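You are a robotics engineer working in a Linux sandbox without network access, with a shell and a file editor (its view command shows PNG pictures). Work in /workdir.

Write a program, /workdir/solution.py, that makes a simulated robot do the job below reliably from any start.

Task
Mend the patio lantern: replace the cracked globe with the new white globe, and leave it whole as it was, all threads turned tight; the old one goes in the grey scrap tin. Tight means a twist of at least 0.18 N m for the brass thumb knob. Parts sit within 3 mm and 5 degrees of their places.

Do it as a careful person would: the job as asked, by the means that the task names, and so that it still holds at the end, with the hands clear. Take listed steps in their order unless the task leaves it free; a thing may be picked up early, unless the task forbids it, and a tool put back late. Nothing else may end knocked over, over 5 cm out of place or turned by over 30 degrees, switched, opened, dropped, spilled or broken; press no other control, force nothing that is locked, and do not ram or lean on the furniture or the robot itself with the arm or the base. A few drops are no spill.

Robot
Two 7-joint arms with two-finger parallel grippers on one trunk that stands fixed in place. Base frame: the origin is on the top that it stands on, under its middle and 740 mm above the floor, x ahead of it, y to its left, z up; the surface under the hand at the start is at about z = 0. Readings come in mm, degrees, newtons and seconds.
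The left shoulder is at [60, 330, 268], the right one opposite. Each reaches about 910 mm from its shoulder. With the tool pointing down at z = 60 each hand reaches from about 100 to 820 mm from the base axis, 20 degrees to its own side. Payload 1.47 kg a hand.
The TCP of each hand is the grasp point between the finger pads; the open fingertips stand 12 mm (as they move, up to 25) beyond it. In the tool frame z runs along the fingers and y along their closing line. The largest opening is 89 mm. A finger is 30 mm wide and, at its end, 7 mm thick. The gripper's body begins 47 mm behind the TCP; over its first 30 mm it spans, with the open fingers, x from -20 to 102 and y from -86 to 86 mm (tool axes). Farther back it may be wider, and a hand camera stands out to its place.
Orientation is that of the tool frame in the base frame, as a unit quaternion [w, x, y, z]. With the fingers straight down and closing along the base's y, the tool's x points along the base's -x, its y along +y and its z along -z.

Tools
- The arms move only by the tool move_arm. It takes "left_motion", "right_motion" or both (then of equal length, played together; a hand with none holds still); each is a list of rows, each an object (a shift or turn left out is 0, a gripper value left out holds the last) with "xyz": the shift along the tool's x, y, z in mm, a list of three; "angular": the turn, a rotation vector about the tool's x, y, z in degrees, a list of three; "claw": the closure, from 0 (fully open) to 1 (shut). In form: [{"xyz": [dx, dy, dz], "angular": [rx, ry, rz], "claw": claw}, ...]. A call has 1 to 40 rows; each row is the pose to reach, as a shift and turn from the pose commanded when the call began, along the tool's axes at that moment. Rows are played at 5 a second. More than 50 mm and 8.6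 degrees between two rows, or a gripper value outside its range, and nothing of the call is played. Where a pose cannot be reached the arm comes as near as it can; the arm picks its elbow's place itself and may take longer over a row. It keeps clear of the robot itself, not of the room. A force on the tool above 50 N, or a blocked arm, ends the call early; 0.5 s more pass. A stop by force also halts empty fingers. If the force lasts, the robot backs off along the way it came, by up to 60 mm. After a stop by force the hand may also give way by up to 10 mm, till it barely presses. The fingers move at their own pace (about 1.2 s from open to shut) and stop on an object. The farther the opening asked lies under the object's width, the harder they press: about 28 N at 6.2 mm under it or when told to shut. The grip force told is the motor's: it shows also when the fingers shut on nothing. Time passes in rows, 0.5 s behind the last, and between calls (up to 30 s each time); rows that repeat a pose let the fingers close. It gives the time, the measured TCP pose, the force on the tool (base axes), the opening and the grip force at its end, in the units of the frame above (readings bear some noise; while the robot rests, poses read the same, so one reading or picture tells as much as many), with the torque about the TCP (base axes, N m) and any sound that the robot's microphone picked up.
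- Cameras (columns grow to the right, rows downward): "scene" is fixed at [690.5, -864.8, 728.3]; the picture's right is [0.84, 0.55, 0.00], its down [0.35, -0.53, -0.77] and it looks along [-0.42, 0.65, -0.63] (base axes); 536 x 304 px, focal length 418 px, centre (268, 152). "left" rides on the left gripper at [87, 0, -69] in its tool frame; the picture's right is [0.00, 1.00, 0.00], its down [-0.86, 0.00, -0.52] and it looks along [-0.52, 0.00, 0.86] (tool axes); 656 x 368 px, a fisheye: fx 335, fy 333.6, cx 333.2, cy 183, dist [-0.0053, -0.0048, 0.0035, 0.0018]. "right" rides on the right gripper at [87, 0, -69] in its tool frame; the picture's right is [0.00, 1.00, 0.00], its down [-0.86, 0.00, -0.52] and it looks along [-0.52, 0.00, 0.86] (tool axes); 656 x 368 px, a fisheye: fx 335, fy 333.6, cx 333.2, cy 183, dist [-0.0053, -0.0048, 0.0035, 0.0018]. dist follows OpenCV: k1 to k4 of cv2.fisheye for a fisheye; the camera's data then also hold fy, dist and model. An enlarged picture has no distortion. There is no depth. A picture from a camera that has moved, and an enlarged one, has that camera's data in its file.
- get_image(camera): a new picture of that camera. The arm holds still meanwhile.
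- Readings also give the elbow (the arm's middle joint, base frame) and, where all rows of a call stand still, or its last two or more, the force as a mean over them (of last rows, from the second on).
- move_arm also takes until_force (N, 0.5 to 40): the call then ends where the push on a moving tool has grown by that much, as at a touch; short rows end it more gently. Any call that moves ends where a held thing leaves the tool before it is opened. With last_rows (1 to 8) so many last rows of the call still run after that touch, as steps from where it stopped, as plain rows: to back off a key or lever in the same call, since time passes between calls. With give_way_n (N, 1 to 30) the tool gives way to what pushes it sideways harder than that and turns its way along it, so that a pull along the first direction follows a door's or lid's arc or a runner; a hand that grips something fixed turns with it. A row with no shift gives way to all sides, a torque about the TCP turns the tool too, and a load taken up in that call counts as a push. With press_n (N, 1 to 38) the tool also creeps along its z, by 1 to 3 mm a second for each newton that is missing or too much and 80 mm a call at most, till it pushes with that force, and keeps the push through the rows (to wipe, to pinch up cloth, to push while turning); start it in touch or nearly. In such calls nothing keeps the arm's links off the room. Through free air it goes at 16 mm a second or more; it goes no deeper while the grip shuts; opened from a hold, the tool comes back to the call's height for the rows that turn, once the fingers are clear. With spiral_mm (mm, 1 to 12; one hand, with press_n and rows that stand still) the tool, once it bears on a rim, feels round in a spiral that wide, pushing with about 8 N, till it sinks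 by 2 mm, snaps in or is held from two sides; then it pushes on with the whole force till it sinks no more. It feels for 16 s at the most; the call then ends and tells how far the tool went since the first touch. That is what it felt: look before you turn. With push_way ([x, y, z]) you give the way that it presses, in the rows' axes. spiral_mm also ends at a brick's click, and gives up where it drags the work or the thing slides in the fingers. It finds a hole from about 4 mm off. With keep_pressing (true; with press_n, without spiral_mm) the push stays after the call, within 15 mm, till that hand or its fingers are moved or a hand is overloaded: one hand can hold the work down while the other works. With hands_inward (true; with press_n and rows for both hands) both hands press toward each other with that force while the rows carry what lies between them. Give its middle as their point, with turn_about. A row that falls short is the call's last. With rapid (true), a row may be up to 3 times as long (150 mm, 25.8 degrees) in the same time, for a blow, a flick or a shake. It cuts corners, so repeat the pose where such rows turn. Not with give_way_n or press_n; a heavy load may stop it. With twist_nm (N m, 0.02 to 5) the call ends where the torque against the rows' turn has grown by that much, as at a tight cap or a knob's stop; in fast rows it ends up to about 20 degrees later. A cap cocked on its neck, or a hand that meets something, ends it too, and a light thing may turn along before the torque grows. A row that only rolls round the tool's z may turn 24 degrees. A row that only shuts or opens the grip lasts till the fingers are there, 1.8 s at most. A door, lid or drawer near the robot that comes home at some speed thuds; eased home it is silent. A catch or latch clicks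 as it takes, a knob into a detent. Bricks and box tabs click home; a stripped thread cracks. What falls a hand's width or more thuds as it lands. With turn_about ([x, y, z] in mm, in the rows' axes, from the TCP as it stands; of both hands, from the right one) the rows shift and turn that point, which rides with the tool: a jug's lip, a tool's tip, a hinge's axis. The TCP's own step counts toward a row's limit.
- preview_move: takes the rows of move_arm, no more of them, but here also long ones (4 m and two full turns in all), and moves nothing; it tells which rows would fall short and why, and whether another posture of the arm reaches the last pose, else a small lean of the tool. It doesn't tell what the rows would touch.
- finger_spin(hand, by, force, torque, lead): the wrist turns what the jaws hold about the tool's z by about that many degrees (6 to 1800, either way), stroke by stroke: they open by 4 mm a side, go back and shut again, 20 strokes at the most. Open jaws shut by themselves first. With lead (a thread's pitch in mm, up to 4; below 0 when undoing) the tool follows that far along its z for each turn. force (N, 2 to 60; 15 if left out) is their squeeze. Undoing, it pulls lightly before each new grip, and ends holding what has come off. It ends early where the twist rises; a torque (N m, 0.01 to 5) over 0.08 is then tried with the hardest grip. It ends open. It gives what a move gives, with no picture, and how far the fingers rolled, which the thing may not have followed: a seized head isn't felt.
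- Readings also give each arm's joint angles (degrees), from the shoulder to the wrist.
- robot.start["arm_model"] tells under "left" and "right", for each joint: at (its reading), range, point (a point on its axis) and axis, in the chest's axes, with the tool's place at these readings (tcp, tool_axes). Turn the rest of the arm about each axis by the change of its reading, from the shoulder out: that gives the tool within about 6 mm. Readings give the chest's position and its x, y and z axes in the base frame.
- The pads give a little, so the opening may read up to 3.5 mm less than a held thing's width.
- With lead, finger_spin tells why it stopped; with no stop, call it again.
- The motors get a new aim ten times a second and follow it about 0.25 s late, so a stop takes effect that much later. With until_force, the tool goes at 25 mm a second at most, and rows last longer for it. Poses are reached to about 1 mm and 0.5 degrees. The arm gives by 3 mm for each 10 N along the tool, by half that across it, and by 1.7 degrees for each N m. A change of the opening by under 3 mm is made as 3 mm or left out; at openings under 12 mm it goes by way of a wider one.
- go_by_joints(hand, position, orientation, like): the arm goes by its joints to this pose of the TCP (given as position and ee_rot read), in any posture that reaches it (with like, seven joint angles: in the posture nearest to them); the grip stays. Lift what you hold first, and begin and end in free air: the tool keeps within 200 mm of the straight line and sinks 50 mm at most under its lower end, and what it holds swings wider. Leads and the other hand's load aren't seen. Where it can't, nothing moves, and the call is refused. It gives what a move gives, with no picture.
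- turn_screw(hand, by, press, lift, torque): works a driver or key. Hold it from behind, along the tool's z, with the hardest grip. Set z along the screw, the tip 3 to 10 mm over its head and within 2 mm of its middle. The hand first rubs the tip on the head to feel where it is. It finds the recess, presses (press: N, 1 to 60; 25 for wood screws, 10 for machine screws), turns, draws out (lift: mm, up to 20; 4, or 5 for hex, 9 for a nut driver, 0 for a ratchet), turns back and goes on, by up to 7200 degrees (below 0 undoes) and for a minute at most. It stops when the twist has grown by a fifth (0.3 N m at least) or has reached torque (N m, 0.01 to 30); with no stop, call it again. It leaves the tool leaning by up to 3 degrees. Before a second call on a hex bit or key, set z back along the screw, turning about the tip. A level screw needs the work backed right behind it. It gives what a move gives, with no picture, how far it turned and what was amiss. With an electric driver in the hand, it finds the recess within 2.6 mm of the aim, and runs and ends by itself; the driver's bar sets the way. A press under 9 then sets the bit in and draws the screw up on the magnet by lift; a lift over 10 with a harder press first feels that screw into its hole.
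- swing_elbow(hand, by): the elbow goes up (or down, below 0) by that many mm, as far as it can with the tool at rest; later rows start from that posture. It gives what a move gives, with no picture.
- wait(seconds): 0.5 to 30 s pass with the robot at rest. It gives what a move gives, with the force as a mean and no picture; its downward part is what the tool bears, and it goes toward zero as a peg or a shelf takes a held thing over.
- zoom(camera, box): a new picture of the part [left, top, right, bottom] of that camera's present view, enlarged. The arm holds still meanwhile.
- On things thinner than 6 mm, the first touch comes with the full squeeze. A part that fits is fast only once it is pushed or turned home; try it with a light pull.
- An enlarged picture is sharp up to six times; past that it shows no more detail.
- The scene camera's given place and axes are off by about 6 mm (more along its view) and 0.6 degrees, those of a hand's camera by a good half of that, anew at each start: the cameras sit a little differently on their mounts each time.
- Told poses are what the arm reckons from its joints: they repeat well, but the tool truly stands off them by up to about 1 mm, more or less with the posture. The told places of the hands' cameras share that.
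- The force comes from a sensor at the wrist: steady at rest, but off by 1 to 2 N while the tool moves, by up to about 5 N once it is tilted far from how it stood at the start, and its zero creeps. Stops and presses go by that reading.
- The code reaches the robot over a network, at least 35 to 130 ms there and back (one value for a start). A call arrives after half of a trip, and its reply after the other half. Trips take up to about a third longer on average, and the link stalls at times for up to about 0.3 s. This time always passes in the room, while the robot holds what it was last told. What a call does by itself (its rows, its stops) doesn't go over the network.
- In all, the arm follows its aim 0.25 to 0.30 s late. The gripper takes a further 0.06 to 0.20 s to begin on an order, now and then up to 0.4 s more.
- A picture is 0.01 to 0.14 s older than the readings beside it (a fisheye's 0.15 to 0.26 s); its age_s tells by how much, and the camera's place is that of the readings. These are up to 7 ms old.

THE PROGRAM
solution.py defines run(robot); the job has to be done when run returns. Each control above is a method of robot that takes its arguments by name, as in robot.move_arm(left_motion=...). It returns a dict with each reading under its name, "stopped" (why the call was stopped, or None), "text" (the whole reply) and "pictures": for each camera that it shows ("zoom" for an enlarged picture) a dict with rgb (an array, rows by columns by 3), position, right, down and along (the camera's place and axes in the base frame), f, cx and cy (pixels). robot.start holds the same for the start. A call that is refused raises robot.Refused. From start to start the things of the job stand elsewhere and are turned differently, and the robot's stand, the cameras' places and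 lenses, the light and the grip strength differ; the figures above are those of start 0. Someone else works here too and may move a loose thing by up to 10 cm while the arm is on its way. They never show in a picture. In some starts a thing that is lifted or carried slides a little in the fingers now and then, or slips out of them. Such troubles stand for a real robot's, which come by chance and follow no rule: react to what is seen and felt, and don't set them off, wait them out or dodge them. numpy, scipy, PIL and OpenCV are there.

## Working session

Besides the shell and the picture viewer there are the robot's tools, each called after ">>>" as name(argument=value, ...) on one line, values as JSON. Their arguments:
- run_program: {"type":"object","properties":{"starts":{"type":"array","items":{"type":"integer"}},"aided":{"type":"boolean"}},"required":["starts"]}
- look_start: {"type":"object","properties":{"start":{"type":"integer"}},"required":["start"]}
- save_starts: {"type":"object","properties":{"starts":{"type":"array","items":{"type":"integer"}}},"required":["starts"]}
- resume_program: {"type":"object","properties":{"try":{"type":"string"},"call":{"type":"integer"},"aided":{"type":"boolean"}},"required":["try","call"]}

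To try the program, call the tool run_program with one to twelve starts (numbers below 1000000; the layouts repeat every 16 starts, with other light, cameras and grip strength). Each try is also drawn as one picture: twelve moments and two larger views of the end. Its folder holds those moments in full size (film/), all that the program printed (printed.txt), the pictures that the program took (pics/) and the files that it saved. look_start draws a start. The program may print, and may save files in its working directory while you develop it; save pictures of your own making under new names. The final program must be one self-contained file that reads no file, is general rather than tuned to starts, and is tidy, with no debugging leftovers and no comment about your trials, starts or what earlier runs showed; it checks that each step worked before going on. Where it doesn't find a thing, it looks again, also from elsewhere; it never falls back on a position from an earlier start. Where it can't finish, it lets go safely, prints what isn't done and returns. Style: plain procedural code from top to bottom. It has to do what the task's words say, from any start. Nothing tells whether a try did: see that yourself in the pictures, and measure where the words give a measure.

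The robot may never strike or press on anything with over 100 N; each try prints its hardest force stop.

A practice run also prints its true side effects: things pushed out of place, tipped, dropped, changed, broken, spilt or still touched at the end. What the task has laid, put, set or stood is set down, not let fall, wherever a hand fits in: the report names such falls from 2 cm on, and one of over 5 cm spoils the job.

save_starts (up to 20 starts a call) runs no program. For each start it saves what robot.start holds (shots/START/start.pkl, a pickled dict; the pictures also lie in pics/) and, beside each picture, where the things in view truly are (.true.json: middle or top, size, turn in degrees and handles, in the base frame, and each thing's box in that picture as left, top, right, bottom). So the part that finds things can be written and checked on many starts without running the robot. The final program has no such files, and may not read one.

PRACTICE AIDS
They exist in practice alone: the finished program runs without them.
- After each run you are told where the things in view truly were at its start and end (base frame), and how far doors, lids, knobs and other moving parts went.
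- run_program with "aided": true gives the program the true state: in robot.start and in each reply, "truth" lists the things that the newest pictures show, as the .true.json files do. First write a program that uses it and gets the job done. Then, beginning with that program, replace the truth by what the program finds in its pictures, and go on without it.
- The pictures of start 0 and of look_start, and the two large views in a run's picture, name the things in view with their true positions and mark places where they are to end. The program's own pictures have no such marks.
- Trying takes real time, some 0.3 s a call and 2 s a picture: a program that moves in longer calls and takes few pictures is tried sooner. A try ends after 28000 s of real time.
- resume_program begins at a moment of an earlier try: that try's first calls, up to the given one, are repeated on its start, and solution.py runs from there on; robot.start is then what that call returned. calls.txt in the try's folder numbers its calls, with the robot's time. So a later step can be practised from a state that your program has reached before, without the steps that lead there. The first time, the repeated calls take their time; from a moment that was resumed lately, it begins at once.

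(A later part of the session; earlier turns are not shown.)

>>> run_program(starts=[15,11,304,305,306,307,308,309,310,313], aided=true)

```text
start 15: the program ran to its end; ended at 625 s after 409 calls; force stops 0; side effects: none; picture: runs/027_start15/film.png
truly, at the start (base frame, mm): lantern base middle [737.0, -170.0, 74.0], turned -124.0 degrees; new white globe middle [615.0, -108.0, 35.0], turned 54.0 degrees; wire guard middle [737.0, -170.0, 82.0], turned -124.0 degrees; lantern hood middle [737.0, -170.0, 131.0], turned -124.0 degrees; brass thumb knob middle [737.0, -170.0, 151.0], turned -124.0 degrees; cracked globe middle [737.0, -170.0, 79.0], turned -124.0 degrees; lantern scrap top [300.0, 20.0, 4.0], turned 0.0 degrees; lantern leaflet middle [530.0, 279.0, 133.0], turned -20.0 degrees; grey scrap tin middle [300.0, 20.0, 15.0], turned 0.0 degrees
truly, at the end (base frame, mm): lantern base middle [737.0, -171.0, 74.0], turned -117.0 degrees; new white globe middle [738.0, -171.0, 79.0], turned 55.0 degrees; wire guard middle [738.0, -171.0, 82.0], turned -117.0 degrees; lantern hood middle [738.0, -171.0, 131.0], turned -102.0 degrees; brass thumb knob middle [737.0, -171.0, 151.0], turned 0.0 degrees; cracked globe middle [298.0, 21.0, 39.0], turned -80.0 degrees; lantern scrap top [300.0, 20.0, 4.0], turned 0.0 degrees

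start 11: the program ran to its end; ended at 690 s after 431 calls; force stops 0; side effects: none; picture: runs/027_start11/film.png
truly, at the start (base frame, mm): lantern base middle [237.0, 108.0, 74.0], turned 48.0 degrees; new white globe middle [519.0, -103.0, 35.0], turned -68.0 degrees; wire guard middle [237.0, 108.0, 82.0], turned 48.0 degrees; lantern hood middle [237.0, 108.0, 131.0], turned 48.0 degrees; brass thumb knob middle [237.0, 108.0, 151.0], turned 48.0 degrees; cracked globe middle [237.0, 108.0, 79.0], turned 48.0 degrees; lantern scrap top [800.0, -20.0, 4.0], turned 180.0 degrees
truly, at the end (base frame, mm): lantern base middle [234.0, 104.0, 74.0], turned 62.0 degrees; new white globe middle [234.0, 104.0, 79.0], turned -14.0 degrees; wire guard middle [234.0, 104.0, 82.0], turned 64.0 degrees; lantern hood middle [233.0, 104.0, 131.0], turned 93.0 degrees; brass thumb knob middle [234.0, 104.0, 151.0], turned 123.0 degrees; cracked globe middle [800.0, -23.0, 39.0], turned 44.0 degrees; lantern scrap top [800.0, -20.0, 4.0], turned 180.0 degrees

start 304: the program ran to its end; ended at 580 s after 385 calls; force stops 0; side effects: none; picture: runs/027_start304/film.png
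truly, at the start (base frame, mm): lantern base middle [411.0, -463.0, 74.0], turned -177.0 degrees; new white globe middle [497.0, -229.0, 35.0], turned -18.0 degrees; wire guard middle [411.0, -463.0, 82.0], turned -177.0 degrees; lantern hood middle [411.0, -463.0, 131.0], turned -177.0 degrees; brass thumb knob middle [411.0, -463.0, 151.0], turned -177.0 degrees; cracked globe middle [411.0, -463.0, 79.0], turned -177.0 degrees; lantern scrap top [226.0, 14.0, 4.0], turned -45.0 degrees; lantern leaflet middle [583.0, -19.0, 133.0], turned -31.0 degrees; grey scrap tin middle [226.0, 14.0, 15.0], turned -45.0 degrees
truly, at the end (base frame, mm): lantern base middle [404.0, -454.0, 74.0], turned -167.0 degrees; new white globe middle [404.0, -454.0, 79.0], turned -41.0 degrees; wire guard middle [404.0, -454.0, 82.0], turned -167.0 degrees; lantern hood middle [404.0, -453.0, 131.0], turned -105.0 degrees; brass thumb knob middle [404.0, -454.0, 151.0], turned -109.0 degrees; cracked globe middle [229.0, 15.0, 39.0], turned -92.0 degrees; lantern scrap top [226.0, 14.0, 4.0], turned -45.0 degrees

start 305: the program ran to its end; ended at 599 s after 399 calls; force stops 0; side effects: none; picture: runs/027_start305/film.png
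truly, at the start (base frame, mm): lantern base middle [686.0, -191.0, 74.0], turned -82.0 degrees; new white globe middle [798.0, 72.0, 35.0], turned 34.0 degrees; wire guard middle [686.0, -191.0, 82.0], turned -82.0 degrees; lantern hood middle [686.0, -191.0, 131.0], turned -82.0 degrees; brass thumb knob middle [686.0, -191.0, 151.0], turned -82.0 degrees; cracked globe middle [686.0, -191.0, 79.0], turned -82.0 degrees; lantern scrap top [300.0, 20.0, 4.0], turned 0.0 degrees; grey scrap tin middle [300.0, 20.0, 15.0], turned 0.0 degrees
truly, at the end (base frame, mm): lantern base middle [680.0, -185.0, 74.0], turned -88.0 degrees; new white globe middle [680.0, -185.0, 79.0], turned -15.0 degrees; wire guard middle [680.0, -185.0, 82.0], turned -92.0 degrees; lantern hood middle [680.0, -184.0, 131.0], turned -67.0 degrees; brass thumb knob middle [680.0, -185.0, 151.0], turned -32.0 degrees; cracked globe middle [300.0, 23.0, 39.0], turned -37.0 degrees; lantern scrap top [300.0, 20.0, 4.0], turned 0.0 degrees

start 306: the program ran to its end; ended at 636 s after 416 calls; force stops 0; side effects: none; picture: runs/027_start306/film.png
truly, at the start (base frame, mm): lantern base middle [473.0, 282.0, 74.0], turned 80.0 degrees; new white globe middle [546.0, 124.0, 35.0], turned -10.0 degrees; wire guard middle [473.0, 282.0, 82.0], turned 80.0 degrees; lantern hood middle [473.0, 282.0, 131.0], turned 80.0 degrees; brass thumb knob middle [473.0, 282.0, 151.0], turned 80.0 degrees; cracked globe middle [473.0, 282.0, 79.0], turned 80.0 degrees; lantern scrap top [800.0, -20.0, 4.0], turned 180.0 degrees; lantern leaflet middle [654.0, -266.0, 133.0], turned -179.0 degrees
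truly, at the end (base frame, mm): lantern base middle [470.0, 284.0, 74.0], turned 90.0 degrees; new white globe middle [470.0, 284.0, 79.0], turned 55.0 degrees; wire guard middle [471.0, 284.0, 82.0], turned 61.0 degrees; lantern hood middle [470.0, 285.0, 131.0], turned 124.0 degrees; brass thumb knob middle [470.0, 284.0, 151.0], turned 135.0 degrees; cracked globe middle [801.0, -21.0, 39.0], turned 113.0 degrees; lantern scrap top [800.0, -20.0, 4.0], turned 180.0 degrees

start 307: the program ran to its end; ended at 647 s after 410 calls; force stops 0; side effects: none; picture: runs/027_start307/film.png
truly, at the start (base frame, mm): lantern base middle [172.0, -136.0, 74.0], turned -130.0 degrees; new white globe middle [408.0, -148.0, 35.0], turned -77.0 degrees; wire guard middle [172.0, -136.0, 82.0], turned -130.0 degrees; lantern hood middle [172.0, -136.0, 131.0], turned -130.0 degrees; brass thumb knob middle [172.0, -136.0, 151.0], turned -130.0 degrees; cracked globe middle [172.0, -136.0, 79.0], turned -130.0 degrees; lantern scrap top [370.0, 250.0, 4.0], turned -90.0 degrees; lantern leaflet middle [591.0, -60.0, 133.0], turned -94.0 degrees
truly, at the end (base frame, mm): lantern base middle [171.0, -130.0, 74.0], turned -127.0 degrees; new white globe middle [172.0, -130.0, 79.0], turned -96.0 degrees; wire guard middle [172.0, -130.0, 82.0], turned -126.0 degrees; lantern hood middle [171.0, -129.0, 131.0], turned -111.0 degrees; brass thumb knob middle [171.0, -130.0, 151.0], turned -68.0 degrees; cracked globe middle [373.0, 251.0, 39.0], turned -68.0 degrees; lantern scrap top [370.0, 250.0, 4.0], turned -90.0 degrees

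start 308: the program ran to its end; ended at 636 s after 408 calls; force stops 0; side effects: none; picture: runs/027_start308/film.png
truly, at the start (base frame, mm): lantern base middle [555.0, -119.0, 74.0], turned -107.0 degrees; new white globe middle [662.0, -231.0, 35.0], turned 7.0 degrees; wire guard middle [555.0, -119.0, 82.0], turned -107.0 degrees; lantern hood middle [555.0, -119.0, 131.0], turned -107.0 degrees; brass thumb knob middle [555.0, -119.0, 151.0], turned -107.0 degrees; cracked globe middle [555.0, -119.0, 79.0], turned -107.0 degrees; lantern scrap top [200.0, 20.0, 4.0], turned 0.0 degrees; lantern leaflet middle [360.0, 325.0, 133.0], turned 12.0 degrees; grey scrap tin middle [200.0, 20.0, 15.0], turned 0.0 degrees
truly, at the end (base frame, mm): lantern base middle [547.0, -118.0, 74.0], turned -97.0 degrees; new white globe middle [548.0, -118.0, 79.0], turned 30.0 degrees; wire guard middle [548.0, -117.0, 82.0], turned -98.0 degrees; lantern hood middle [548.0, -118.0, 131.0], turned -66.0 degrees; brass thumb knob middle [547.0, -118.0, 151.0], turned -25.0 degrees; cracked globe middle [200.0, 22.0, 39.0], turned -62.0 degrees

start 309: the program ran to its end; ended at 860 s after 497 calls; force stops 0; side effects: none; picture: runs/027_start309/film.png
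truly, at the start (base frame, mm): lantern base middle [314.0, -326.0, 74.0], turned 177.0 degrees; new white globe middle [375.0, -169.0, 35.0], turned -166.0 degrees; wire guard middle [314.0, -326.0, 82.0], turned 177.0 degrees; lantern hood middle [314.0, -326.0, 131.0], turned 177.0 degrees; brass thumb knob middle [314.0, -326.0, 151.0], turned 177.0 degrees; cracked globe middle [314.0, -326.0, 79.0], turned 177.0 degrees; lantern scrap top [370.0, 250.0, 4.0], turned -90.0 degrees; lantern leaflet middle [589.0, -54.0, 133.0], turned -96.0 degrees
truly, at the end (base frame, mm): lantern base middle [305.0, -323.0, 74.0], turned -180.0 degrees; new white globe middle [305.0, -323.0, 79.0], turned 162.0 degrees; wire guard middle [306.0, -323.0, 82.0], turned -179.0 degrees; lantern hood middle [304.0, -322.0, 131.0], turned -150.0 degrees; brass thumb knob middle [305.0, -323.0, 151.0], turned -127.0 degrees; cracked globe middle [370.0, 251.0, 39.0], turned -113.0 degrees; lantern scrap top [370.0, 250.0, 4.0], turned -90.0 degrees

start 310: the program ran to its end; ended at 598 s after 399 calls; force stops 0; side effects: none; picture: runs/027_start310/film.png
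truly, at the start (base frame, mm): lantern base middle [386.0, 208.0, 74.0], turned 66.0 degrees; new white globe middle [432.0, 96.0, 35.0], turned -92.0 degrees; wire guard middle [386.0, 208.0, 82.0], turned 66.0 degrees; lantern hood middle [386.0, 208.0, 131.0], turned 66.0 degrees; brass thumb knob middle [386.0, 208.0, 151.0], turned 66.0 degrees; cracked globe middle [386.0, 208.0, 79.0], turned 66.0 degrees; lantern scrap top [800.0, -20.0, 4.0], turned 180.0 degrees; lantern leaflet middle [612.0, -293.0, 133.0], turned -173.0 degrees
truly, at the end (base frame, mm): lantern base middle [378.0, 214.0, 74.0], turned 70.0 degrees; new white globe middle [377.0, 214.0, 79.0], turned -62.0 degrees; wire guard middle [377.0, 214.0, 82.0], turned 70.0 degrees; lantern hood middle [378.0, 214.0, 131.0], turned 101.0 degrees; brass thumb knob middle [378.0, 214.0, 151.0], turned -150.0 degrees; cracked globe middle [798.0, -21.0, 39.0], turned 109.0 degrees; lantern scrap top [800.0, -20.0, 4.0], turned 180.0 degrees

start 313: the program ran to its end; ended at 625 s after 402 calls; force stops 0; side effects: none; picture: runs/027_start313/film.png
truly, at the start (base frame, mm): lantern base middle [568.0, -304.0, 74.0], turned -63.0 degrees; new white globe middle [726.0, -52.0, 35.0], turned 1.0 degrees; wire guard middle [568.0, -304.0, 82.0], turned -63.0 degrees; lantern hood middle [568.0, -304.0, 131.0], turned -63.0 degrees; brass thumb knob middle [568.0, -304.0, 151.0], turned -63.0 degrees; cracked globe middle [568.0, -304.0, 79.0], turned -63.0 degrees; lantern scrap top [300.0, 20.0, 4.0], turned 0.0 degrees; grey scrap tin middle [300.0, 20.0, 15.0], turned 0.0 degrees; lantern leaflet middle [431.0, 325.0, 133.0], turned -11.0 degrees
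truly, at the end (base frame, mm): lantern base middle [564.0, -301.0, 74.0], turned -60.0 degrees; new white globe middle [564.0, -301.0, 79.0], turned -17.0 degrees; wire guard middle [564.0, -301.0, 82.0], turned -61.0 degrees; lantern hood middle [565.0, -300.0, 131.0], turned -34.0 degrees; brass thumb knob middle [564.0, -301.0, 151.0], turned 19.0 degrees; cracked globe middle [299.0, 23.0, 39.0], turned -8.0 degrees; lantern scrap top [300.0, 20.0, 4.0], turned 0.0 degrees
```

```bash
cd /workdir && ls runs | tail -5 && ls src dev && wc -l src/*.py && grep -h LOOSEN runs/027_*/log.txt runs/027_*/*/printed.txt 2>/dev/null | head -40; ls runs/027_* | head -30
```

```text
027_start307
027_start308
027_start309
027_start310
027_start313
dev:
all_left.png
all_right.png
all_scene.png
build.sh
c1.py
c2.py
c3.py
calls.py
common.py
ed.py
el.py
el2.py
el3.py
f1.py
fl.sh
ik1.py
lib0.py
m.png
nl.sh
p1.py
p2.py
q1.py
q2.py
room.py
s1.py
sq.sh
t1.py
t2.py
t3.py
t4.py
t5.py
t6.py
tq.py
trace.py
vis.py
wrap.py
x_fall.py
x_free.py
x_post.py
x_survey.py
x_thread.py
x_tight.py

src:
a_head.py
b_shapes.py
c_geom.py
d_fit.py
e_survey.py
f_kin.py
g_motion.py
h_plan.py
i_survey.py
j_handle.py
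k_knob.py
l_recover.py
m_right.py
z_run.py
   15 src/a_head.py
   33 src/b_shapes.py
   81 src/c_geom.py
  231 src/d_fit.py
   93 src/e_survey.py
   83 src/f_kin.py
  183 src/g_motion.py
  245 src/h_plan.py
   66 src/i_survey.py
  309 src/j_handle.py
  113 src/k_knob.py
  155 src/l_recover.py
  105 src/m_right.py
  110 src/z_run.py
 1822 total
LOOSEN 0.30/59 0.24/59 0.23/60 0.16/60 0.19/59 0.29/60 0.17/60 0.24/60 0.19/60 0.15/60 0.15/61 0.11/61
LOOSEN 0.16/115 0.13/115 0.10/115 0.12/115 0.15/115 0.30/115 0.35/116 0.30/116 0.25/117 0.25/117 0.26/117 0.28/117
LOOSEN 0.24/56 0.22/57 0.15/57 0.20/57 0.18/57 0.16/57 0.13/57 0.09/57 0.05/57 0.13/57 0.27/57 0.26/57
LOOSEN 0.25/54 0.24/54 0.27/54 0.23/55 0.19/55 0.13/55 0.13/55 0.14/55 0.16/55 0.18/55 0.18/55 0.25/56
LOOSEN 0.19/43 0.24/43 0.27/44 0.28/44 0.29/44 0.25/44 0.14/44 0.17/45 0.15/45 0.15/45 0.17/45 0.17/45
LOOSEN 0.21/57 0.27/57 0.25/57 0.23/57 0.26/58 0.22/58 0.20/58 0.21/58 0.20/59 0.14/59 0.11/59 0.12/59
LOOSEN 0.27/71 0.22/71 0.17/71 0.17/71 0.13/71 0.11/71 0.14/71 0.17/71 0.16/72 0.20/71 0.18/71 0.23/71
LOOSEN 0.19/51 0.23/51 0.26/52 0.26/52 0.17/52 0.26/52 0.19/52 0.16/53 0.08/53 0.10/53 0.14/53 0.18/53
LOOSEN 0.21/140 0.19/140 0.27/139 0.24/140 0.21/140 0.12/140 0.15/140 0.13/140 0.11/140 0.09/140 0.09/140 0.17/140
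LOOSEN 0.26/78 0.28/78 0.30/79 0.24/79 0.31/79 0.29/79 0.28/79 0.15/80 0.21/79 0.18/79 0.20/80 0.16/79
runs/027_start11:
calls.pkl
calls.txt
film
film.png
log.txt
pics
printed.txt
solution.py
start.pkl
v000_left.pkl
v001_left.pkl
v002_left.pkl
v003_right.pkl
v004_right.pkl
v005_right.pkl
v006_zoom.pkl
v007_zoom.pkl
v008_zoom.pkl
v009_zoom.pkl
v010_zoom.pkl
v011_zoom.pkl
v012_zoom.pkl
v013_zoom.pkl
v014_zoom.pkl
v015_zoom.pkl
v016_zoom.pkl
v017_zoom.pkl
v018_zoom.pkl
v019_zoom.pkl
```

```bash
cd /workdir && cat dev/nl.sh dev/build.sh dev/x_post.py dev/wrap.py
```

```text
for d in "$@"; do echo "== $d"; grep 'RAISED\|!!\|stopped:\|CRASH\|find_part\|letting\|route\|loose_grip\|guesses\|^done\|tighten' $d/log.txt | grep -v 'the push on\|row 1.\]$' | sed -E 's/the commanded pose is now the measured one//; s/ F\[.*//; s/ t[0-9]+ / /; s/([0-9])\.[0-9]([] ])/\1\2/g; s/np.float64//g; s/ knob\[.*//; s/^done.*/done/' | grep -v 'held thing left' | cut -c1-${W:-130}; done
#!/bin/sh
# usage: build.sh [extra files appended]
cd /workdir
cat src/*.py "$@" > solution.py
python3 -c "import ast;ast.parse(open('solution.py').read())" && wc -l solution.py

_ss = withdraw
def withdraw(job, arm):
    if job.risen is not None and is_seated(job, 'knob'):
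        take_knob(job, arm, -60, deeper=-1.5); bear(job, arm, 12); out = []
        for k in range(12):
            roll(job, arm, -3, 1.5); out.append('%.2f/%d' % (-twist(job, arm), wrap(TRUTH['brass thumb knob']['yaw'] - TRUTH['lantern base']['yaw'])))
        print('LOOSEN', ' '.join(out)); bear(job, arm, 0); release(job, arm)
    _ss(job, arm)

# ---- dev harness
import sys, pickle, traceback
np.set_printoptions(precision=1, suppress=True, linewidth=200)
TRUTH = {}
class Wrap:
    def __init__(s, robot):
        s.r = robot; s.Refused = robot.Refused; s.start = robot.start; s.n = 0; s.k = 0; s.last = {}; s.log = []; s.said = set(); s.see(robot.start)
    def see(s, r):
        t = r.get('truth')
        if t:
            for x in (t['things'] if isinstance(t, dict) else t): TRUTH[x['name']] = x
        s.last.update({a: b for a, b in r.items() if a not in ('pictures', 'truth')})
    def __getattr__(s, n):
        f = getattr(s.r, n)
        def g(**k):
            r = f(**k); s.k += 1
            s.see(r)
            if n != 'preview_move':
                s.log.append(dict(call=n, args=k, r={a: b for a, b in r.items() if a != 'pictures'}))
                ex = [l[:170] for l in r['text'].split('\n') if not l.startswith(('left_', 'right_', 'chest', 't:', 'head', 'stops so far', 'picture')) and 'joints allow' not in l and 'as was asked' not in l and 'torque grew' not in l and n != 'swing_elbow' and not (l.startswith('hardest') and l in s.said)]; s.said |= set(ex)
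                if ex and n not in ('zoom', 'get_image'): print('   !!', s.k, r.get('t'), ex)
            for cam, p in (r.get('pictures') or {}).items():
                h = k.get('camera'); z = dict(p); z['truth'] = dict(TRUTH); z['hand'] = h; z['call'] = s.k
                z['rgb'] = cv2.imencode('.png', p['rgb'])[1]
                z['now'] = {a: b for a, b in s.last.items() if a != 'text'}
                pickle.dump(z, open('v%03d_%s.pkl' % (s.n, cam), 'wb')); s.n += 1
            return r
        return g
_run = run
def run(robot):
    sys.stdout = open('log.txt', 'w', buffering=1)
    w = Wrap(robot)
    pickle.dump({a: b for a, b in robot.start.items()}, open('start.pkl', 'wb'))
    try: _run(w)
    except Exception as e: print('CRASH', repr(e), [(f.name, f.lineno) for f in traceback.extract_tb(e.__traceback__) if f.name != 'g'][-4:])
    finally: pickle.dump(w.log, open('calls.pkl', 'wb')); sys.stdout.flush()
```

```bash
cd /workdir && sh dev/nl.sh runs/027_*
```

```text
== runs/027_start11
#174 travel RAISED Mishap('the old globe slipped out', 'old globe')
   guesses 0.83[510 114]
#188 find_part True sh0.78 [0 -1 -0] old globe err[1 -1 -0] tilt 90.1/90
#188 loose_grip old globe left cost 43 [513 76 34] tilt 60 roll -0.26
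#188 loose_grip old globe right cost 3 [510 81 34] tilt -35 roll 0.00
#378 tighten True 0.23
done
   !! 431 690 ['the right forearm leant on something, up to 27 N', 'stopped in row 17 (right hand): the arm was blocked (forearm o
#431 travel RAISED Mishap('the arm was stopped on its way')
== runs/027_start15
#353 tighten True 0.23
done
== runs/027_start304
#331 tighten True 0.23
done
== runs/027_start305
#344 tighten True 0.23
done
== runs/027_start306
#158 lift RAISED Mishap('the guard slipped out', 'guard')
#358 tighten True 0.23
done
== runs/027_start307
#243 lift RAISED Mishap('the knob slipped out', 'knob')
   guesses 0.94[247 -34] 0.60[211 -100] 0.56[220 -145]
#257 find_part True sh0.95 [0 -0 1] knob err[-1 0 -1] tilt 0.0/0
#359 tighten True 0.23
done
== runs/027_start308
#350 tighten True 0.23
done
== runs/027_start309
#127 travel RAISED Mishap('the knob slipped out', 'knob')
   guesses 0.97[377 -258] 0.65[368 -342] 0.64[380 -192]
#143 find_part True sh0.91 [0 -0 -1] knob err[-0 -6 -3] tilt 180.0/138
#143 loose_grip knob left cost 40 [386 -247 28] tilt 55 roll -0.00
#143 loose_grip knob right cost 18 [384 -250 30] tilt -35 roll 0.00
#145 take_loose RAISED Mishap('the fingers met something beside the knob', 'knob')
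   guesses 0.98[376 -255] 0.71[370 -336] 0.64[367 -135]
#159 find_part True sh0.90 [0 0 -1] knob err[-0 -6 -3] tilt 180.0/138
#159 loose_grip knob left cost 42 [387 -249 28] tilt 55 roll -0.00
#159 loose_grip knob right cost 17 [386 -260 30] tilt -35 roll -0.00
   guesses 0.90[320 -27]
#185 find_part True sh0.84 [0 -0 0] knob err[1 1 0] tilt 85.3/85
#185 loose_grip knob left cost 75 [321 -30 30] tilt 10 roll 0.00
#185 loose_grip knob right cost 1 [331 -35 31] tilt -30 roll 0.00
#309 travel RAISED Mishap('the knob slipped out', 'knob')
   guesses 0.89[374 -106] 0.67[476 -172] 0.64[362 -298]
#325 find_part True sh0.91 [0 0 1] knob err[1 0 -0] tilt 0.0/0
#440 tighten True 0.23
done
== runs/027_start310
#341 tighten True 0.23
done
== runs/027_start313
#345 tighten True 0.23
done
```

```bash
cd /workdir && cat src/a_head.py src/b_shapes.py src/c_geom.py src/d_fit.py src/e_survey.py
```

```text
"""Mend the patio lantern: unscrew the knob, lay hood and guard aside, put the cracked
globe in the scrap tin, stack the white globe, guard and hood again and tighten the knob.

Lengths are in mm, angles in degrees, forces in N, all in the robot's base frame.
"""
from contextlib import suppress
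from functools import lru_cache
from types import SimpleNamespace

import cv2
import numpy as np
from scipy.ndimage import minimum_filter
from scipy.spatial import ConvexHull
from scipy.spatial.transform import Rotation

# ---------------------------------------------------------------- the things

# Half sections (radius, height over the part's foot) of the turned parts, as closed outlines.
SECTIONS = {
    "base": [[(0, 0), (46, 0), (48, 2.5), (48, 28.4), (35.8, 43.8), (18.4, 44), (18.4, 47), (15, 51), (8, 51),
              (8, 120.2), (7.3, 121.2), (4, 121.2), (4, 146.7), (3, 148), (0, 148)]],
    "globe": [[(19.1, 0), (22.3, 0), (22.3, 70), (19.1, 70)]],
    "guard": [[(23.1, 0), (28, 0), (28, 4.2), (23.1, 4.2)],
              [(25, 58.6), (29, 58.6), (29, 75), (18.4, 75), (18.4, 72), (25, 72)]],
    "hood": [[(4.6, 0), (44, 0), (44, 1.5), (16, 7.9), (16, 19.8), (15, 21), (4.6, 21)]],
    "knob": [[(0, 9), (4.3, 9), (4.3, 0), (13.4, 0), (13.5, 12.1), (13.4, 15.7), (7, 18.2), (0, 19)]],
}
SMOOTH = {"knob": [(7, 18.2)]}    # corners of a section that show no edge
CLEAR_EDGE = 0.1                  # change of log brightness per pixel at a clear edge
TIN = (70.0, 55.0, 30.0)          # half length, half width and height
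TIN_FLOOR = 4.0
POST_TOP = 148.0

# For each part: its shape and the height of its foot on the lantern.
PARTS = {"base": ("base", 0.0), "old globe": ("globe", 44.0), "new globe": ("globe", 44.0),
         "guard": ("guard", 44.0), "hood": ("hood", 121.0), "knob": ("knob", 141.6)}
# For each shape: the width and height of the grip, how far beyond the TCP it lies, and the tool's usable tilts.
GRIPS = {"globe": (44.0, 60.0, 16.0, (0, 10, 20, 30, 40, 50)), "guard": (58.0, 67.0, 15.0, (0, 10, 20)),
         "hood": (32.0, 16.0, 19.0, (0,)), "knob": (27.0, 12.0, 16.5, (0,))}
BRIM_GRIP = (88.0, 20.0, 6.0)    # the same for a hood that lies upside down
SWING = (-35.0, 55.0)            # a quarter turn of the tool's tilt that keeps camera and wrist off the table
# For each shape: the height of its foot just before it meets its seat or the post.
ENTRY = {"globe": 58.0, "guard": 120.0, "hood": 154.0, "knob": 154.0}
# For each shape: the leans at which it can rest on the table, and those worth trying when it is propped on something.
RESTS = {"globe": (0, 90), "guard": (0, 90, 180), "hood": (0, 180), "knob": (0, 87, 180)}
PROPS = {"globe": (25, 60), "guard": (25, 60), "hood": (15, 35, 60, 150), "knob": (25,)}
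PITCH = 1.25
THREAD = 6.0    # mm that the knob rises before it comes off

# ---------------------------------------------------------------- geometry

UP = np.array([0.0, 0.0, 1.0])


def turn(vector):
    """Rotation matrix of a rotation vector in degrees."""
    return Rotation.from_rotvec(np.asarray(vector, float), degrees=True).as_matrix()


def from_quat(q):
    return Rotation.from_quat([q[1], q[2], q[3], q[0]]).as_matrix()


def to_quat(rot):
    x, y, z, w = Rotation.from_matrix(rot).as_quat()
    return [float(w), float(x), float(y), float(z)]


def unit(v):
    return v / (np.linalg.norm(v, axis=-1, keepdims=True) + 1e-12)


def apart(a, b):
    """The distance between points, seen from above."""
    return np.linalg.norm(a[..., :2] - b[..., :2], axis=-1)


def wrap(angle):
    return (angle + 180.0) % 360.0 - 180.0


def heading(v):
    return np.degrees(np.arctan2(v[..., 1], v[..., 0]))


def level(angle):
    """Horizontal unit vector(s) with that heading."""
    a = np.radians(angle)
    return np.stack([np.cos(a), np.sin(a), 0.0 * a], -1)


def frame_of(axis):
    """A rotation matrix whose z column is the given axis."""
    x = unit(np.cross([0.0, 1.0, 0.0] if abs(axis[1]) < 0.8 else [1.0, 0.0, 0.0], axis))
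    return np.column_stack([x, np.cross(axis, x), axis])


def lean_of(axis):
    return np.degrees(np.arccos(np.clip(axis[2], -1.0, 1.0)))


def leaning(way, lean):
    """The rotation that tips what stands upright toward a heading."""
    return turn([0, 0, way]) @ turn([0, lean, 0])


def tip_reach(opening):
    """How far the fingertips stand beyond the TCP."""
    return float(np.interp(opening, [0, 13, 27, 45, 58, 71, 89], [24.1, 24.9, 24.8, 23.3, 21.4, 18.2, 12]))


def tip_drop(rot, opening):
    """How far under the TCP the lowest corner of the fingertips lies."""
    return 15 * abs(rot[..., 2, 0]) + (opening / 2 + 7) * abs(rot[..., 2, 1]) - tip_reach(opening) * rot[..., 2, 2]


def tool_down(yaw, tilt=0.0):
    """Tool(s) pointing down with the camera toward the heading yaw; tilt swings the fingers that way."""
    yaw, tilt = np.broadcast_arrays(yaw, tilt)
    out, cos, sin = level(yaw), np.cos(np.radians(tilt))[..., None], np.sin(np.radians(tilt))[..., None]
    return np.stack([out * cos + UP * sin, np.cross(-UP, out), out * sin - UP * cos], -1)


def yaw_of(rot):
    return heading(np.cross(UP, rot[..., 1]))


def tilt_of(rot):
    return np.degrees(np.arctan2(rot[..., 2, 0], -rot[..., 2, 2]))

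# ---------------------------------------------------------------- fitting outlines to pictures
# A body is (shape, foot, axis): the name of its section, the middle of its foot and its axis.

REACHES = (2.5, 1.6, 1.0, 0.6, 0.45, 0.45)    # mm within which an edge is sought, round by round
WIDE_REACHES = (6.0, 5.0, 4.0, *REACHES)


def project(view, points):
    """Pixels of points; those behind the camera get a place outside the picture."""
    v = (points - view.at) @ view.axes
    if view.dist is None:
        scale = 1.0 / np.maximum(v[..., 2], 1e-3)
    else:
        r = np.hypot(v[..., 0], v[..., 1]) + 1e-9
        t = np.arctan2(r, v[..., 2])
        scale = t * np.polyval([*view.dist[::-1], 1.0], t * t) / r
    pixels = v[..., :2] * scale[..., None] * view.focal + view.centre
    return np.where(v[..., 2:] > 1.0, pixels, -1e4)


def in_picture(view, pixels, margin=2):
    rows, cols = view.tone.shape[:2]
    return ((pixels >= margin) & (pixels < [cols - margin, rows - margin])).all(-1)


def sample(image, pixels):
    """Image values at an array of pixels of any shape."""
    flat = pixels.reshape(-1, 2).astype(np.float32)
    padded = np.resize(flat, (len(flat) // 1024 + 1, 1024, 2))
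    values = cv2.remap(image, padded, None, cv2.INTER_LINEAR, borderMode=cv2.BORDER_REPLICATE)
    return values.reshape(-1, *image.shape[2:])[:len(flat)].reshape(pixels.shape[:-1] + image.shape[2:])


@lru_cache
def solid_of(shape):
    """The section as a raster with cells of a quarter millimetre."""
    raster = np.zeros((620, 210), np.uint8)
    for loop in SECTIONS[shape]:
        cv2.fillPoly(raster, [np.round(np.array(loop) * 4 + [0, 4]).astype(np.int32)], 1)
    return raster.astype(bool)


def hidden(view, points, bodies):
    """Which points are covered by one of the bodies or by the fingers of the camera's hand."""
    way = view.at - points
    rays = points[:, None] + unit(way)[:, None] * np.arange(1.0, 150.0, 1.0)[:, None]
    covered = np.zeros(len(points), bool)
    for shape, foot, axis in bodies:
        z = (rays - foot) @ axis
        r = np.sqrt(np.maximum(((rays - foot) ** 2).sum(-1) - z * z, 0.0))
        cells = np.clip(np.round(z * 4 + 4).astype(int), 0, 619), np.minimum(np.round(r * 4).astype(int), 209)
        covered |= solid_of(shape)[cells].any(1)
    if view.hand:
        rays = (view.at - unit(way)[:, None] * np.arange(40.0, 145.0, 2.0)[:, None] - view.tcp) @ view.rot
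        back, out = tip_reach(view.opening) + 2 - rays[..., 2], abs(rays[..., 1]) - view.opening / 2
        inside = (back > 0) & (abs(rays[..., 0]) < 18) & (out > -1.5) & (out < 10 + 0.6 * back)
        covered |= (inside & (np.arange(40.0, 145.0, 2.0) < np.linalg.norm(way, axis=1)[:, None])).any(1)
    return covered


def outline(view, body, others=(), spacing=2.5):
    """Points and tangents, in the body's own frame, of the edges that the view should show."""
    shape, foot, axis = body
    frame = frame_of(axis)
    eye = (view.at - foot) @ frame
    points, tangents, normals = [], [], []
    for loop in map(np.array, SECTIONS[shape]):
        sides = np.roll(loop, -1, 0) - loop
        outward = unit(sides[:, ::-1] * [1.0, -1.0])
        for k, (r, z) in enumerate(loop):
            nr, nz = unit(outward[k] + outward[k - 1])
            if r > 0 and (r, z) not in SMOOTH.get(shape, ()):
                out = level(np.linspace(0, 360, int(2 * np.pi * r / spacing) + 12, endpoint=False))
                points.append(out * r + [0, 0, z])
                tangents.append(np.cross([0, 0, 1.0], out))
                normals.append(out * nr + [0, 0, nz])
            nr, nz = outward[k]
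            count = int(np.hypot(*sides[k]) / spacing)
            cosine = (nr * r + nz * z - nz * eye[2]) / (nr * np.hypot(*eye[:2]) + 1e-9)
            if nr > 0.5 and count and abs(cosine) < 1:
                rz = loop[k] + np.outer((np.arange(count) + 0.5) / count, sides[k])
                for sign in (-1, 1):
                    out = level(heading(eye) + sign * np.degrees(np.arccos(cosine)))
                    points.append(np.outer(rz[:, 0], out) + np.outer(rz[:, 1], [0, 0, 1]))
                    tangents.append(np.tile(unit(out * sides[k, 0] + [0, 0, sides[k, 1]]), (count, 1)))
                    normals.append(np.tile(out * nr + [0, 0, nz], (count, 1)))
    points, tangents, normals = map(np.vstack, (points, tangents, normals))
    keep = ~hidden(view, foot + (points + 0.5 * normals) @ frame.T, [body, *others])
    return points[keep], tangents[keep]


def edge_normals(view, points, tangents):
    """Pixels of edge points and the edges' normals in the picture."""
    pixels = project(view, points)
    along = unit(project(view, points + 0.2 * tangents) - pixels)
    return pixels, along[..., ::-1] * [1.0, -1.0]


def nearest_edges(view, pixels, normals, reach):
    """Offset along each normal to the clearest edge within reach pixels, and its contrast."""
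    steps = np.arange(-np.ceil(reach) - 1, np.ceil(reach) + 1.1, 0.5)
    across = pixels[:, None] + normals[:, None] * steps[:, None]
    along = normals[:, None, ::-1] * [1.5, -1.5]
    tones = sum(sample(view.tone, across + k * along) for k in (-1, 0, 1)) / 3
    contrast = np.linalg.norm(tones[:, 2:] - tones[:, :-2], axis=-1)
    before, peak, after = contrast[:, :-2], contrast[:, 1:-1], contrast[:, 2:]
    steps = steps[2:-2]
    merit = np.where((peak >= before) & (peak >= after), np.sqrt(peak) * np.exp(-(steps / reach) ** 2), 0.0)
    best = np.arange(len(pixels)), merit.argmax(1)
    shift = 0.25 * (after[best] - before[best]) / (2 * peak[best] - before[best] - after[best] + 1e-9)
    found = (merit[best] > 0) & in_picture(view, pixels, 4)
    return steps[best[1]] + np.clip(shift, -0.25, 0.25), np.where(found, peak[best], 0.0)


def pixel_scale(view, point):
    """Pixels per millimetre at a point."""
    return view.focal[0] / np.linalg.norm(point - view.at)


def remount(view, change):
    """Shift (first three) and turn (last three, radians) a hand camera in its tool frame."""
    view.at = view.at + view.rot @ change[:3]
    view.axes = Rotation.from_rotvec(view.rot @ change[3:]).as_matrix() @ view.axes


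def fit_bodies(views, bodies, slack, others=(), mount_slack=None, reaches=REACHES):
    """Move the bodies till their outlines lie on the pictures' edges.

    slack is how far each may plausibly be off: (sideways mm, upward mm, lean degrees).
    With mount_slack (mm, degrees) the camera's place on the hand is fitted too.
    Returns the bodies, the share of each outline that has an edge, and the camera's change.
    """
    bodies = list(bodies)
    spread = [[s[0], s[0], s[1], np.radians(s[2]), np.radians(s[2])] for s in slack]
    mm, degrees = mount_slack or (1e-6, 1e-6)
    prior = 1.0 / np.concatenate([*spread, [mm] * 3, [np.radians(degrees)] * 3]) ** 2
    total = np.zeros(len(prior))
    for round_, reach in enumerate(reaches):
        if round_ in (0, 2, 5) and round_ < len(reaches) - 1:
            edges = [[outline(v, b, [*others, *(o for o in bodies if o is not b)], 1.5) for b in bodies] for v in views]
        normal, pull = np.diag(prior), -prior * total
        hits, seen = np.zeros(len(bodies)), np.zeros(len(bodies))
        for view, view_edges in zip(views, edges):
            for k, ((_, foot, axis), (local, tangents)) in enumerate(zip(bodies, view_edges)):
                frame = frame_of(axis)
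                points = foot + local @ frame.T
                pixels, normals = edge_normals(view, points, tangents @ frame.T)
                inside = in_picture(view, pixels, 4)
                if inside.sum() < 5:
                    continue
                points, pixels, normals = points[inside], pixels[inside], normals[inside]
                scale = pixel_scale(view, points.mean(0))
                window = max(reach * scale, 1.5)
                offset, contrast = nearest_edges(view, pixels, normals, window)
                nudged = project(view, points + 0.1 * np.eye(3)[:, None])
                slope = 10 * ((nudged - pixels) * normals).sum(-1).T
                jacobian = np.zeros((len(points), len(prior)))
                jacobian[:, 5 * k:5 * k + 3] = slope
                jacobian[:, 5 * k + 3:5 * k + 5] = np.cross(points - foot, slope) @ frame[:, :2]
                if mount_slack:
                    jacobian[:, -6:] = -np.hstack([slope @ view.rot, np.cross(points - view.at, slope) @ view.rot])
                weight = np.minimum(contrast / CLEAR_EDGE, 1.0) ** 2 / (1 + (2 * offset / window) ** 2) ** 2
                weight = weight / (0.5 * window) ** 2
                normal += jacobian.T @ (jacobian * weight[:, None])
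                pull += jacobian.T @ (offset * weight)
                hits[k] += ((contrast > 0.4 * CLEAR_EDGE) & (abs(offset) < max(0.4 * scale, 1.0))).sum()
                seen[k] += len(points)
        step = np.linalg.solve(normal, pull)
        total += step
        for k, (shape, foot, axis) in enumerate(bodies):
            lean = frame_of(axis)[:, :2] @ step[5 * k + 3:5 * k + 5]
            bodies[k] = shape, foot + step[5 * k:5 * k + 3], unit(axis + np.cross(lean, axis))
        if mount_slack:
            for view in views:
                remount(view, step[-6:])
    return bodies, hits / np.maximum(seen, 30), total[-6:]


def world_edges(view, body, others):
    """Points and tangents of a body's edges in the base frame. The tin's axis is its long way."""
    shape, foot, axis = body
    if shape != "tin":
        points, tangents = outline(view, body, others, 4.0)
        return foot + points @ frame_of(axis).T, tangents @ frame_of(axis).T
    ways = [(axis * TIN[0], np.cross(UP, axis) * TIN[1]), (np.cross(UP, axis) * TIN[1], axis * TIN[0])]
    edges = [(foot + UP * TIN[2] + s * out + f * along, unit(along))
             for along, out in ways for s in (-1, 1) for f in np.linspace(-0.8, 0.8, 25)]
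    points, tangents = map(np.array, zip(*edges))
    keep = ~hidden(view, points, others)
    return points[keep], tangents[keep]


def edge_map(view, blur):
    """Strength and direction of the picture's edges, spread over blur pixels."""
    gx, gy = (cv2.Sobel(view.tone, -1, *order, scale=0.125) for order in ((1, 0), (0, 1)))
    spread = cv2.GaussianBlur(np.dstack([(gx * gx - gy * gy).sum(-1), (2 * gx * gy).sum(-1)]), (0, 0), blur)
    return spread * np.float32(np.sqrt(1 + 2 * blur ** 2))


def search(views, bodies, radius, step, others=(), allowed=None):
    """The level shift that lays the bodies' outlines best on edges, and its score from 0 to 1."""
    span = np.arange(-radius, radius + 0.1, step)
    shifts = np.stack(np.meshgrid(span, span, [0.0]), -1).reshape(-1, 3)
    shifts = shifts[np.linalg.norm(shifts, axis=1) <= radius]
    total, seen, whole = np.zeros(len(shifts)), np.zeros(len(shifts)), 0
    for view in views:
        edges = [world_edges(view, body, [*others, *(o for o in bodies if o is not body)]) for body in bodies]
        points, tangents = map(np.vstack, zip(*edges))
        if len(points) == 0:
            continue
        nx, ny = edge_normals(view, points, tangents)[1].T
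        pixels = project(view, points + shifts[:, None])
        found = sample(edge_map(view, max(0.4 * step * pixel_scale(view, points.mean(0)), 0.6)), pixels)
        across = np.sqrt(np.maximum(found[..., 0] * (nx * nx - ny * ny) + found[..., 1] * 2 * nx * ny, 0.0))
        inside = in_picture(view, pixels, 6)
        total += (np.tanh(across / CLEAR_EDGE) * inside).sum(1)
        seen += inside.sum(1)
        whole += len(points)
    score = total / np.maximum(seen, 0.6 * whole + 1) * (allowed(shifts) if allowed else 1.0)
    return shifts[score.argmax()], float(score.max())


def shifted(bodies, shift):
    return [(shape, foot + shift, axis) for shape, foot, axis in bodies]


def best_guesses(views, bodies, radius, step, others, allowed=None):
    """The bodies, each shifted to where it matches the views best, with their scores; the best comes first."""
    found = [(search(views, [body], radius, step, others, allowed), body) for body in bodies]
    return sorted(((score, shifted([body], shift)[0]) for (shift, score), body in found), key=lambda guess: -guess[0])

# ---------------------------------------------------------------- finding things in wide views
# Space is free wherever any view sees wood through it; a thing is a known shape that fills the rest.

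CELL = 6.0
GRID = np.stack(np.meshgrid(np.arange(-400, 1200, CELL), np.arange(-900, 900, CELL), indexing="ij"), -1)
HEIGHTS = (0, 20, 45, 65, 125, 180, 240)


def colour_layers(view):
    """Pictures, from 0 to 1, of what is wood, green, brighter than wood, and not black."""
    light = view.tone.mean(-1)
    warmth = (view.tone[..., 0] - view.tone[..., 1]) / np.interp(light, [4.5, 5.25], [0.36, 0.2])
    _, patches, facts, _ = cv2.connectedComponentsWithStats((warmth > 0.55).astype(np.uint8))
    wood = (patches > 0) & (facts[patches, cv2.CC_STAT_AREA] > 800)
    bright = (light - np.median(light[wood] if wood.any() else light)) / 0.4
    wood = cv2.blur(cv2.erode(wood.astype(np.float32), np.ones((3, 3))), (3, 3))
    layers = np.clip(np.dstack([wood, -warmth / 0.4, bright, (light - 3.2) / 0.3]), 0.0, 1.0).astype(np.float32)
    return layers * layers[..., 3:]


def carve(views):
    """For each height, maps of what is free, solid, green and bright."""
    layers = [colour_layers(view) for view in views]
    maps = {name: {} for name in ("free", "solid", "green", "bright")}
    for z in HEIGHTS:
        points = np.dstack([GRID, np.full(GRID.shape[:2], z)])
        pixels = [project(view, points) for view in views]
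        seen = np.array([sample(layer, p) * in_picture(view, p, 6)[..., None]
                         for view, layer, p in zip(views, layers, pixels)])
        count = seen[..., 3].sum(0)
        maps["free"][z] = seen[..., 0].max(0)
        maps["solid"][z] = (1.0 - maps["free"][z]) * np.minimum(count / 2, 1.0)
        maps["green"][z], maps["bright"][z] = (seen[..., k].sum(0) / np.maximum(count, 2.0) for k in (1, 2))
    return maps


def ring(radius, *heights):
    return [(*(radius * level(angle)[:2]), z) for z in heights for angle in np.arange(0.0, 360.0, 30.0)]


def border(x, y, *heights):
    """Points along the sides of a rectangle."""
    along = np.linspace(-1, 1, 7)
    sides = [(f * x, s * y) for f in along for s in (-1, 1)] + [(s * x, f * y) for f in along[1:-1] for s in (-1, 1)]
    return [(*point, z) for z in heights for point in sides]


def on_board(xs, ahead, *heights):
    """Points on the leaflet's leaning board, or that far in front of it."""
    return [(x, -96 + z * 0.577 - ahead, z) for z in heights for x in xs]


# For each thing: the turns to try, the least score, and cues (map, points, power).
TEMPLATES = {
    "lantern": ([0], 0.2, [
        ("green", ring(30, 125) + ring(32, 20), 1),
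        ("solid", ring(32, 20, 125), 2),
        ("free", ring(64, 20, 125), 2)]),
    "new globe": ([0], 0.1, [
        ("solid", ring(12, 20, 45, 65), 2),
        ("free", ring(40, 20, 45, 65) + ring(52, 0) + ring(8, 125), 5),
        ("bright", ring(18, 65), 0.5)]),
    "tin": (range(0, 180, 5), 0.4, [
        ("solid", border(62, 47, 20) + border(30, 20, 0), 4),
        ("free", border(82, 67, 20) + border(30, 20, 125), 2)]),
    "leaflet": (range(0, 360, 3), 0.15, [
        ("solid", on_board(range(-200, 201, 50), -6, 0, 65, 125, 180, 240) + border(195, 80, 0), 4),
        ("free", border(224, 110, 0) + on_board((-226, 226), 0, 20, 65, 125, 180, 240)
         + on_board(range(-200, 201, 50), 16, 0, 20, 240) + on_board((-226, 226), -120, 0), 2),
        ("green", on_board((105, 165), 0, 45, 65), 0.3)]),
}


def match(maps, name, allowed):
    """The best place and turn of a thing among the allowed cells, or None."""
    yaws, least, cues = TEMPLATES[name]
    pad = 48
    padded = {kind: {z: np.pad(layer, pad) for z, layer in maps[kind].items()} for kind, _, _ in cues}
    rows, cols = allowed.shape
    best, found = least, None
    for yaw in yaws:
        score = allowed.astype(np.float32)
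        for kind, points, power in cues:
            cells = np.round((np.array(points) @ turn([0, 0, yaw]).T)[:, :2] / CELL).astype(int) + pad
            total = sum(padded[kind][point[2]][i:i + rows, j:j + cols] for point, (i, j) in zip(points, cells))
            score *= (total / len(points)) ** power
        if score.max() > best:
            best = score.max()
            peak = GRID[np.unravel_index(score.argmax(), score.shape)]
            weight = np.maximum(score - 0.8 * best, 0) * (apart(GRID, peak) < 20)
            found = np.append((GRID * weight[..., None]).sum((0, 1)) / weight.sum(), 0.0), float(yaw), float(best)
    return found
```

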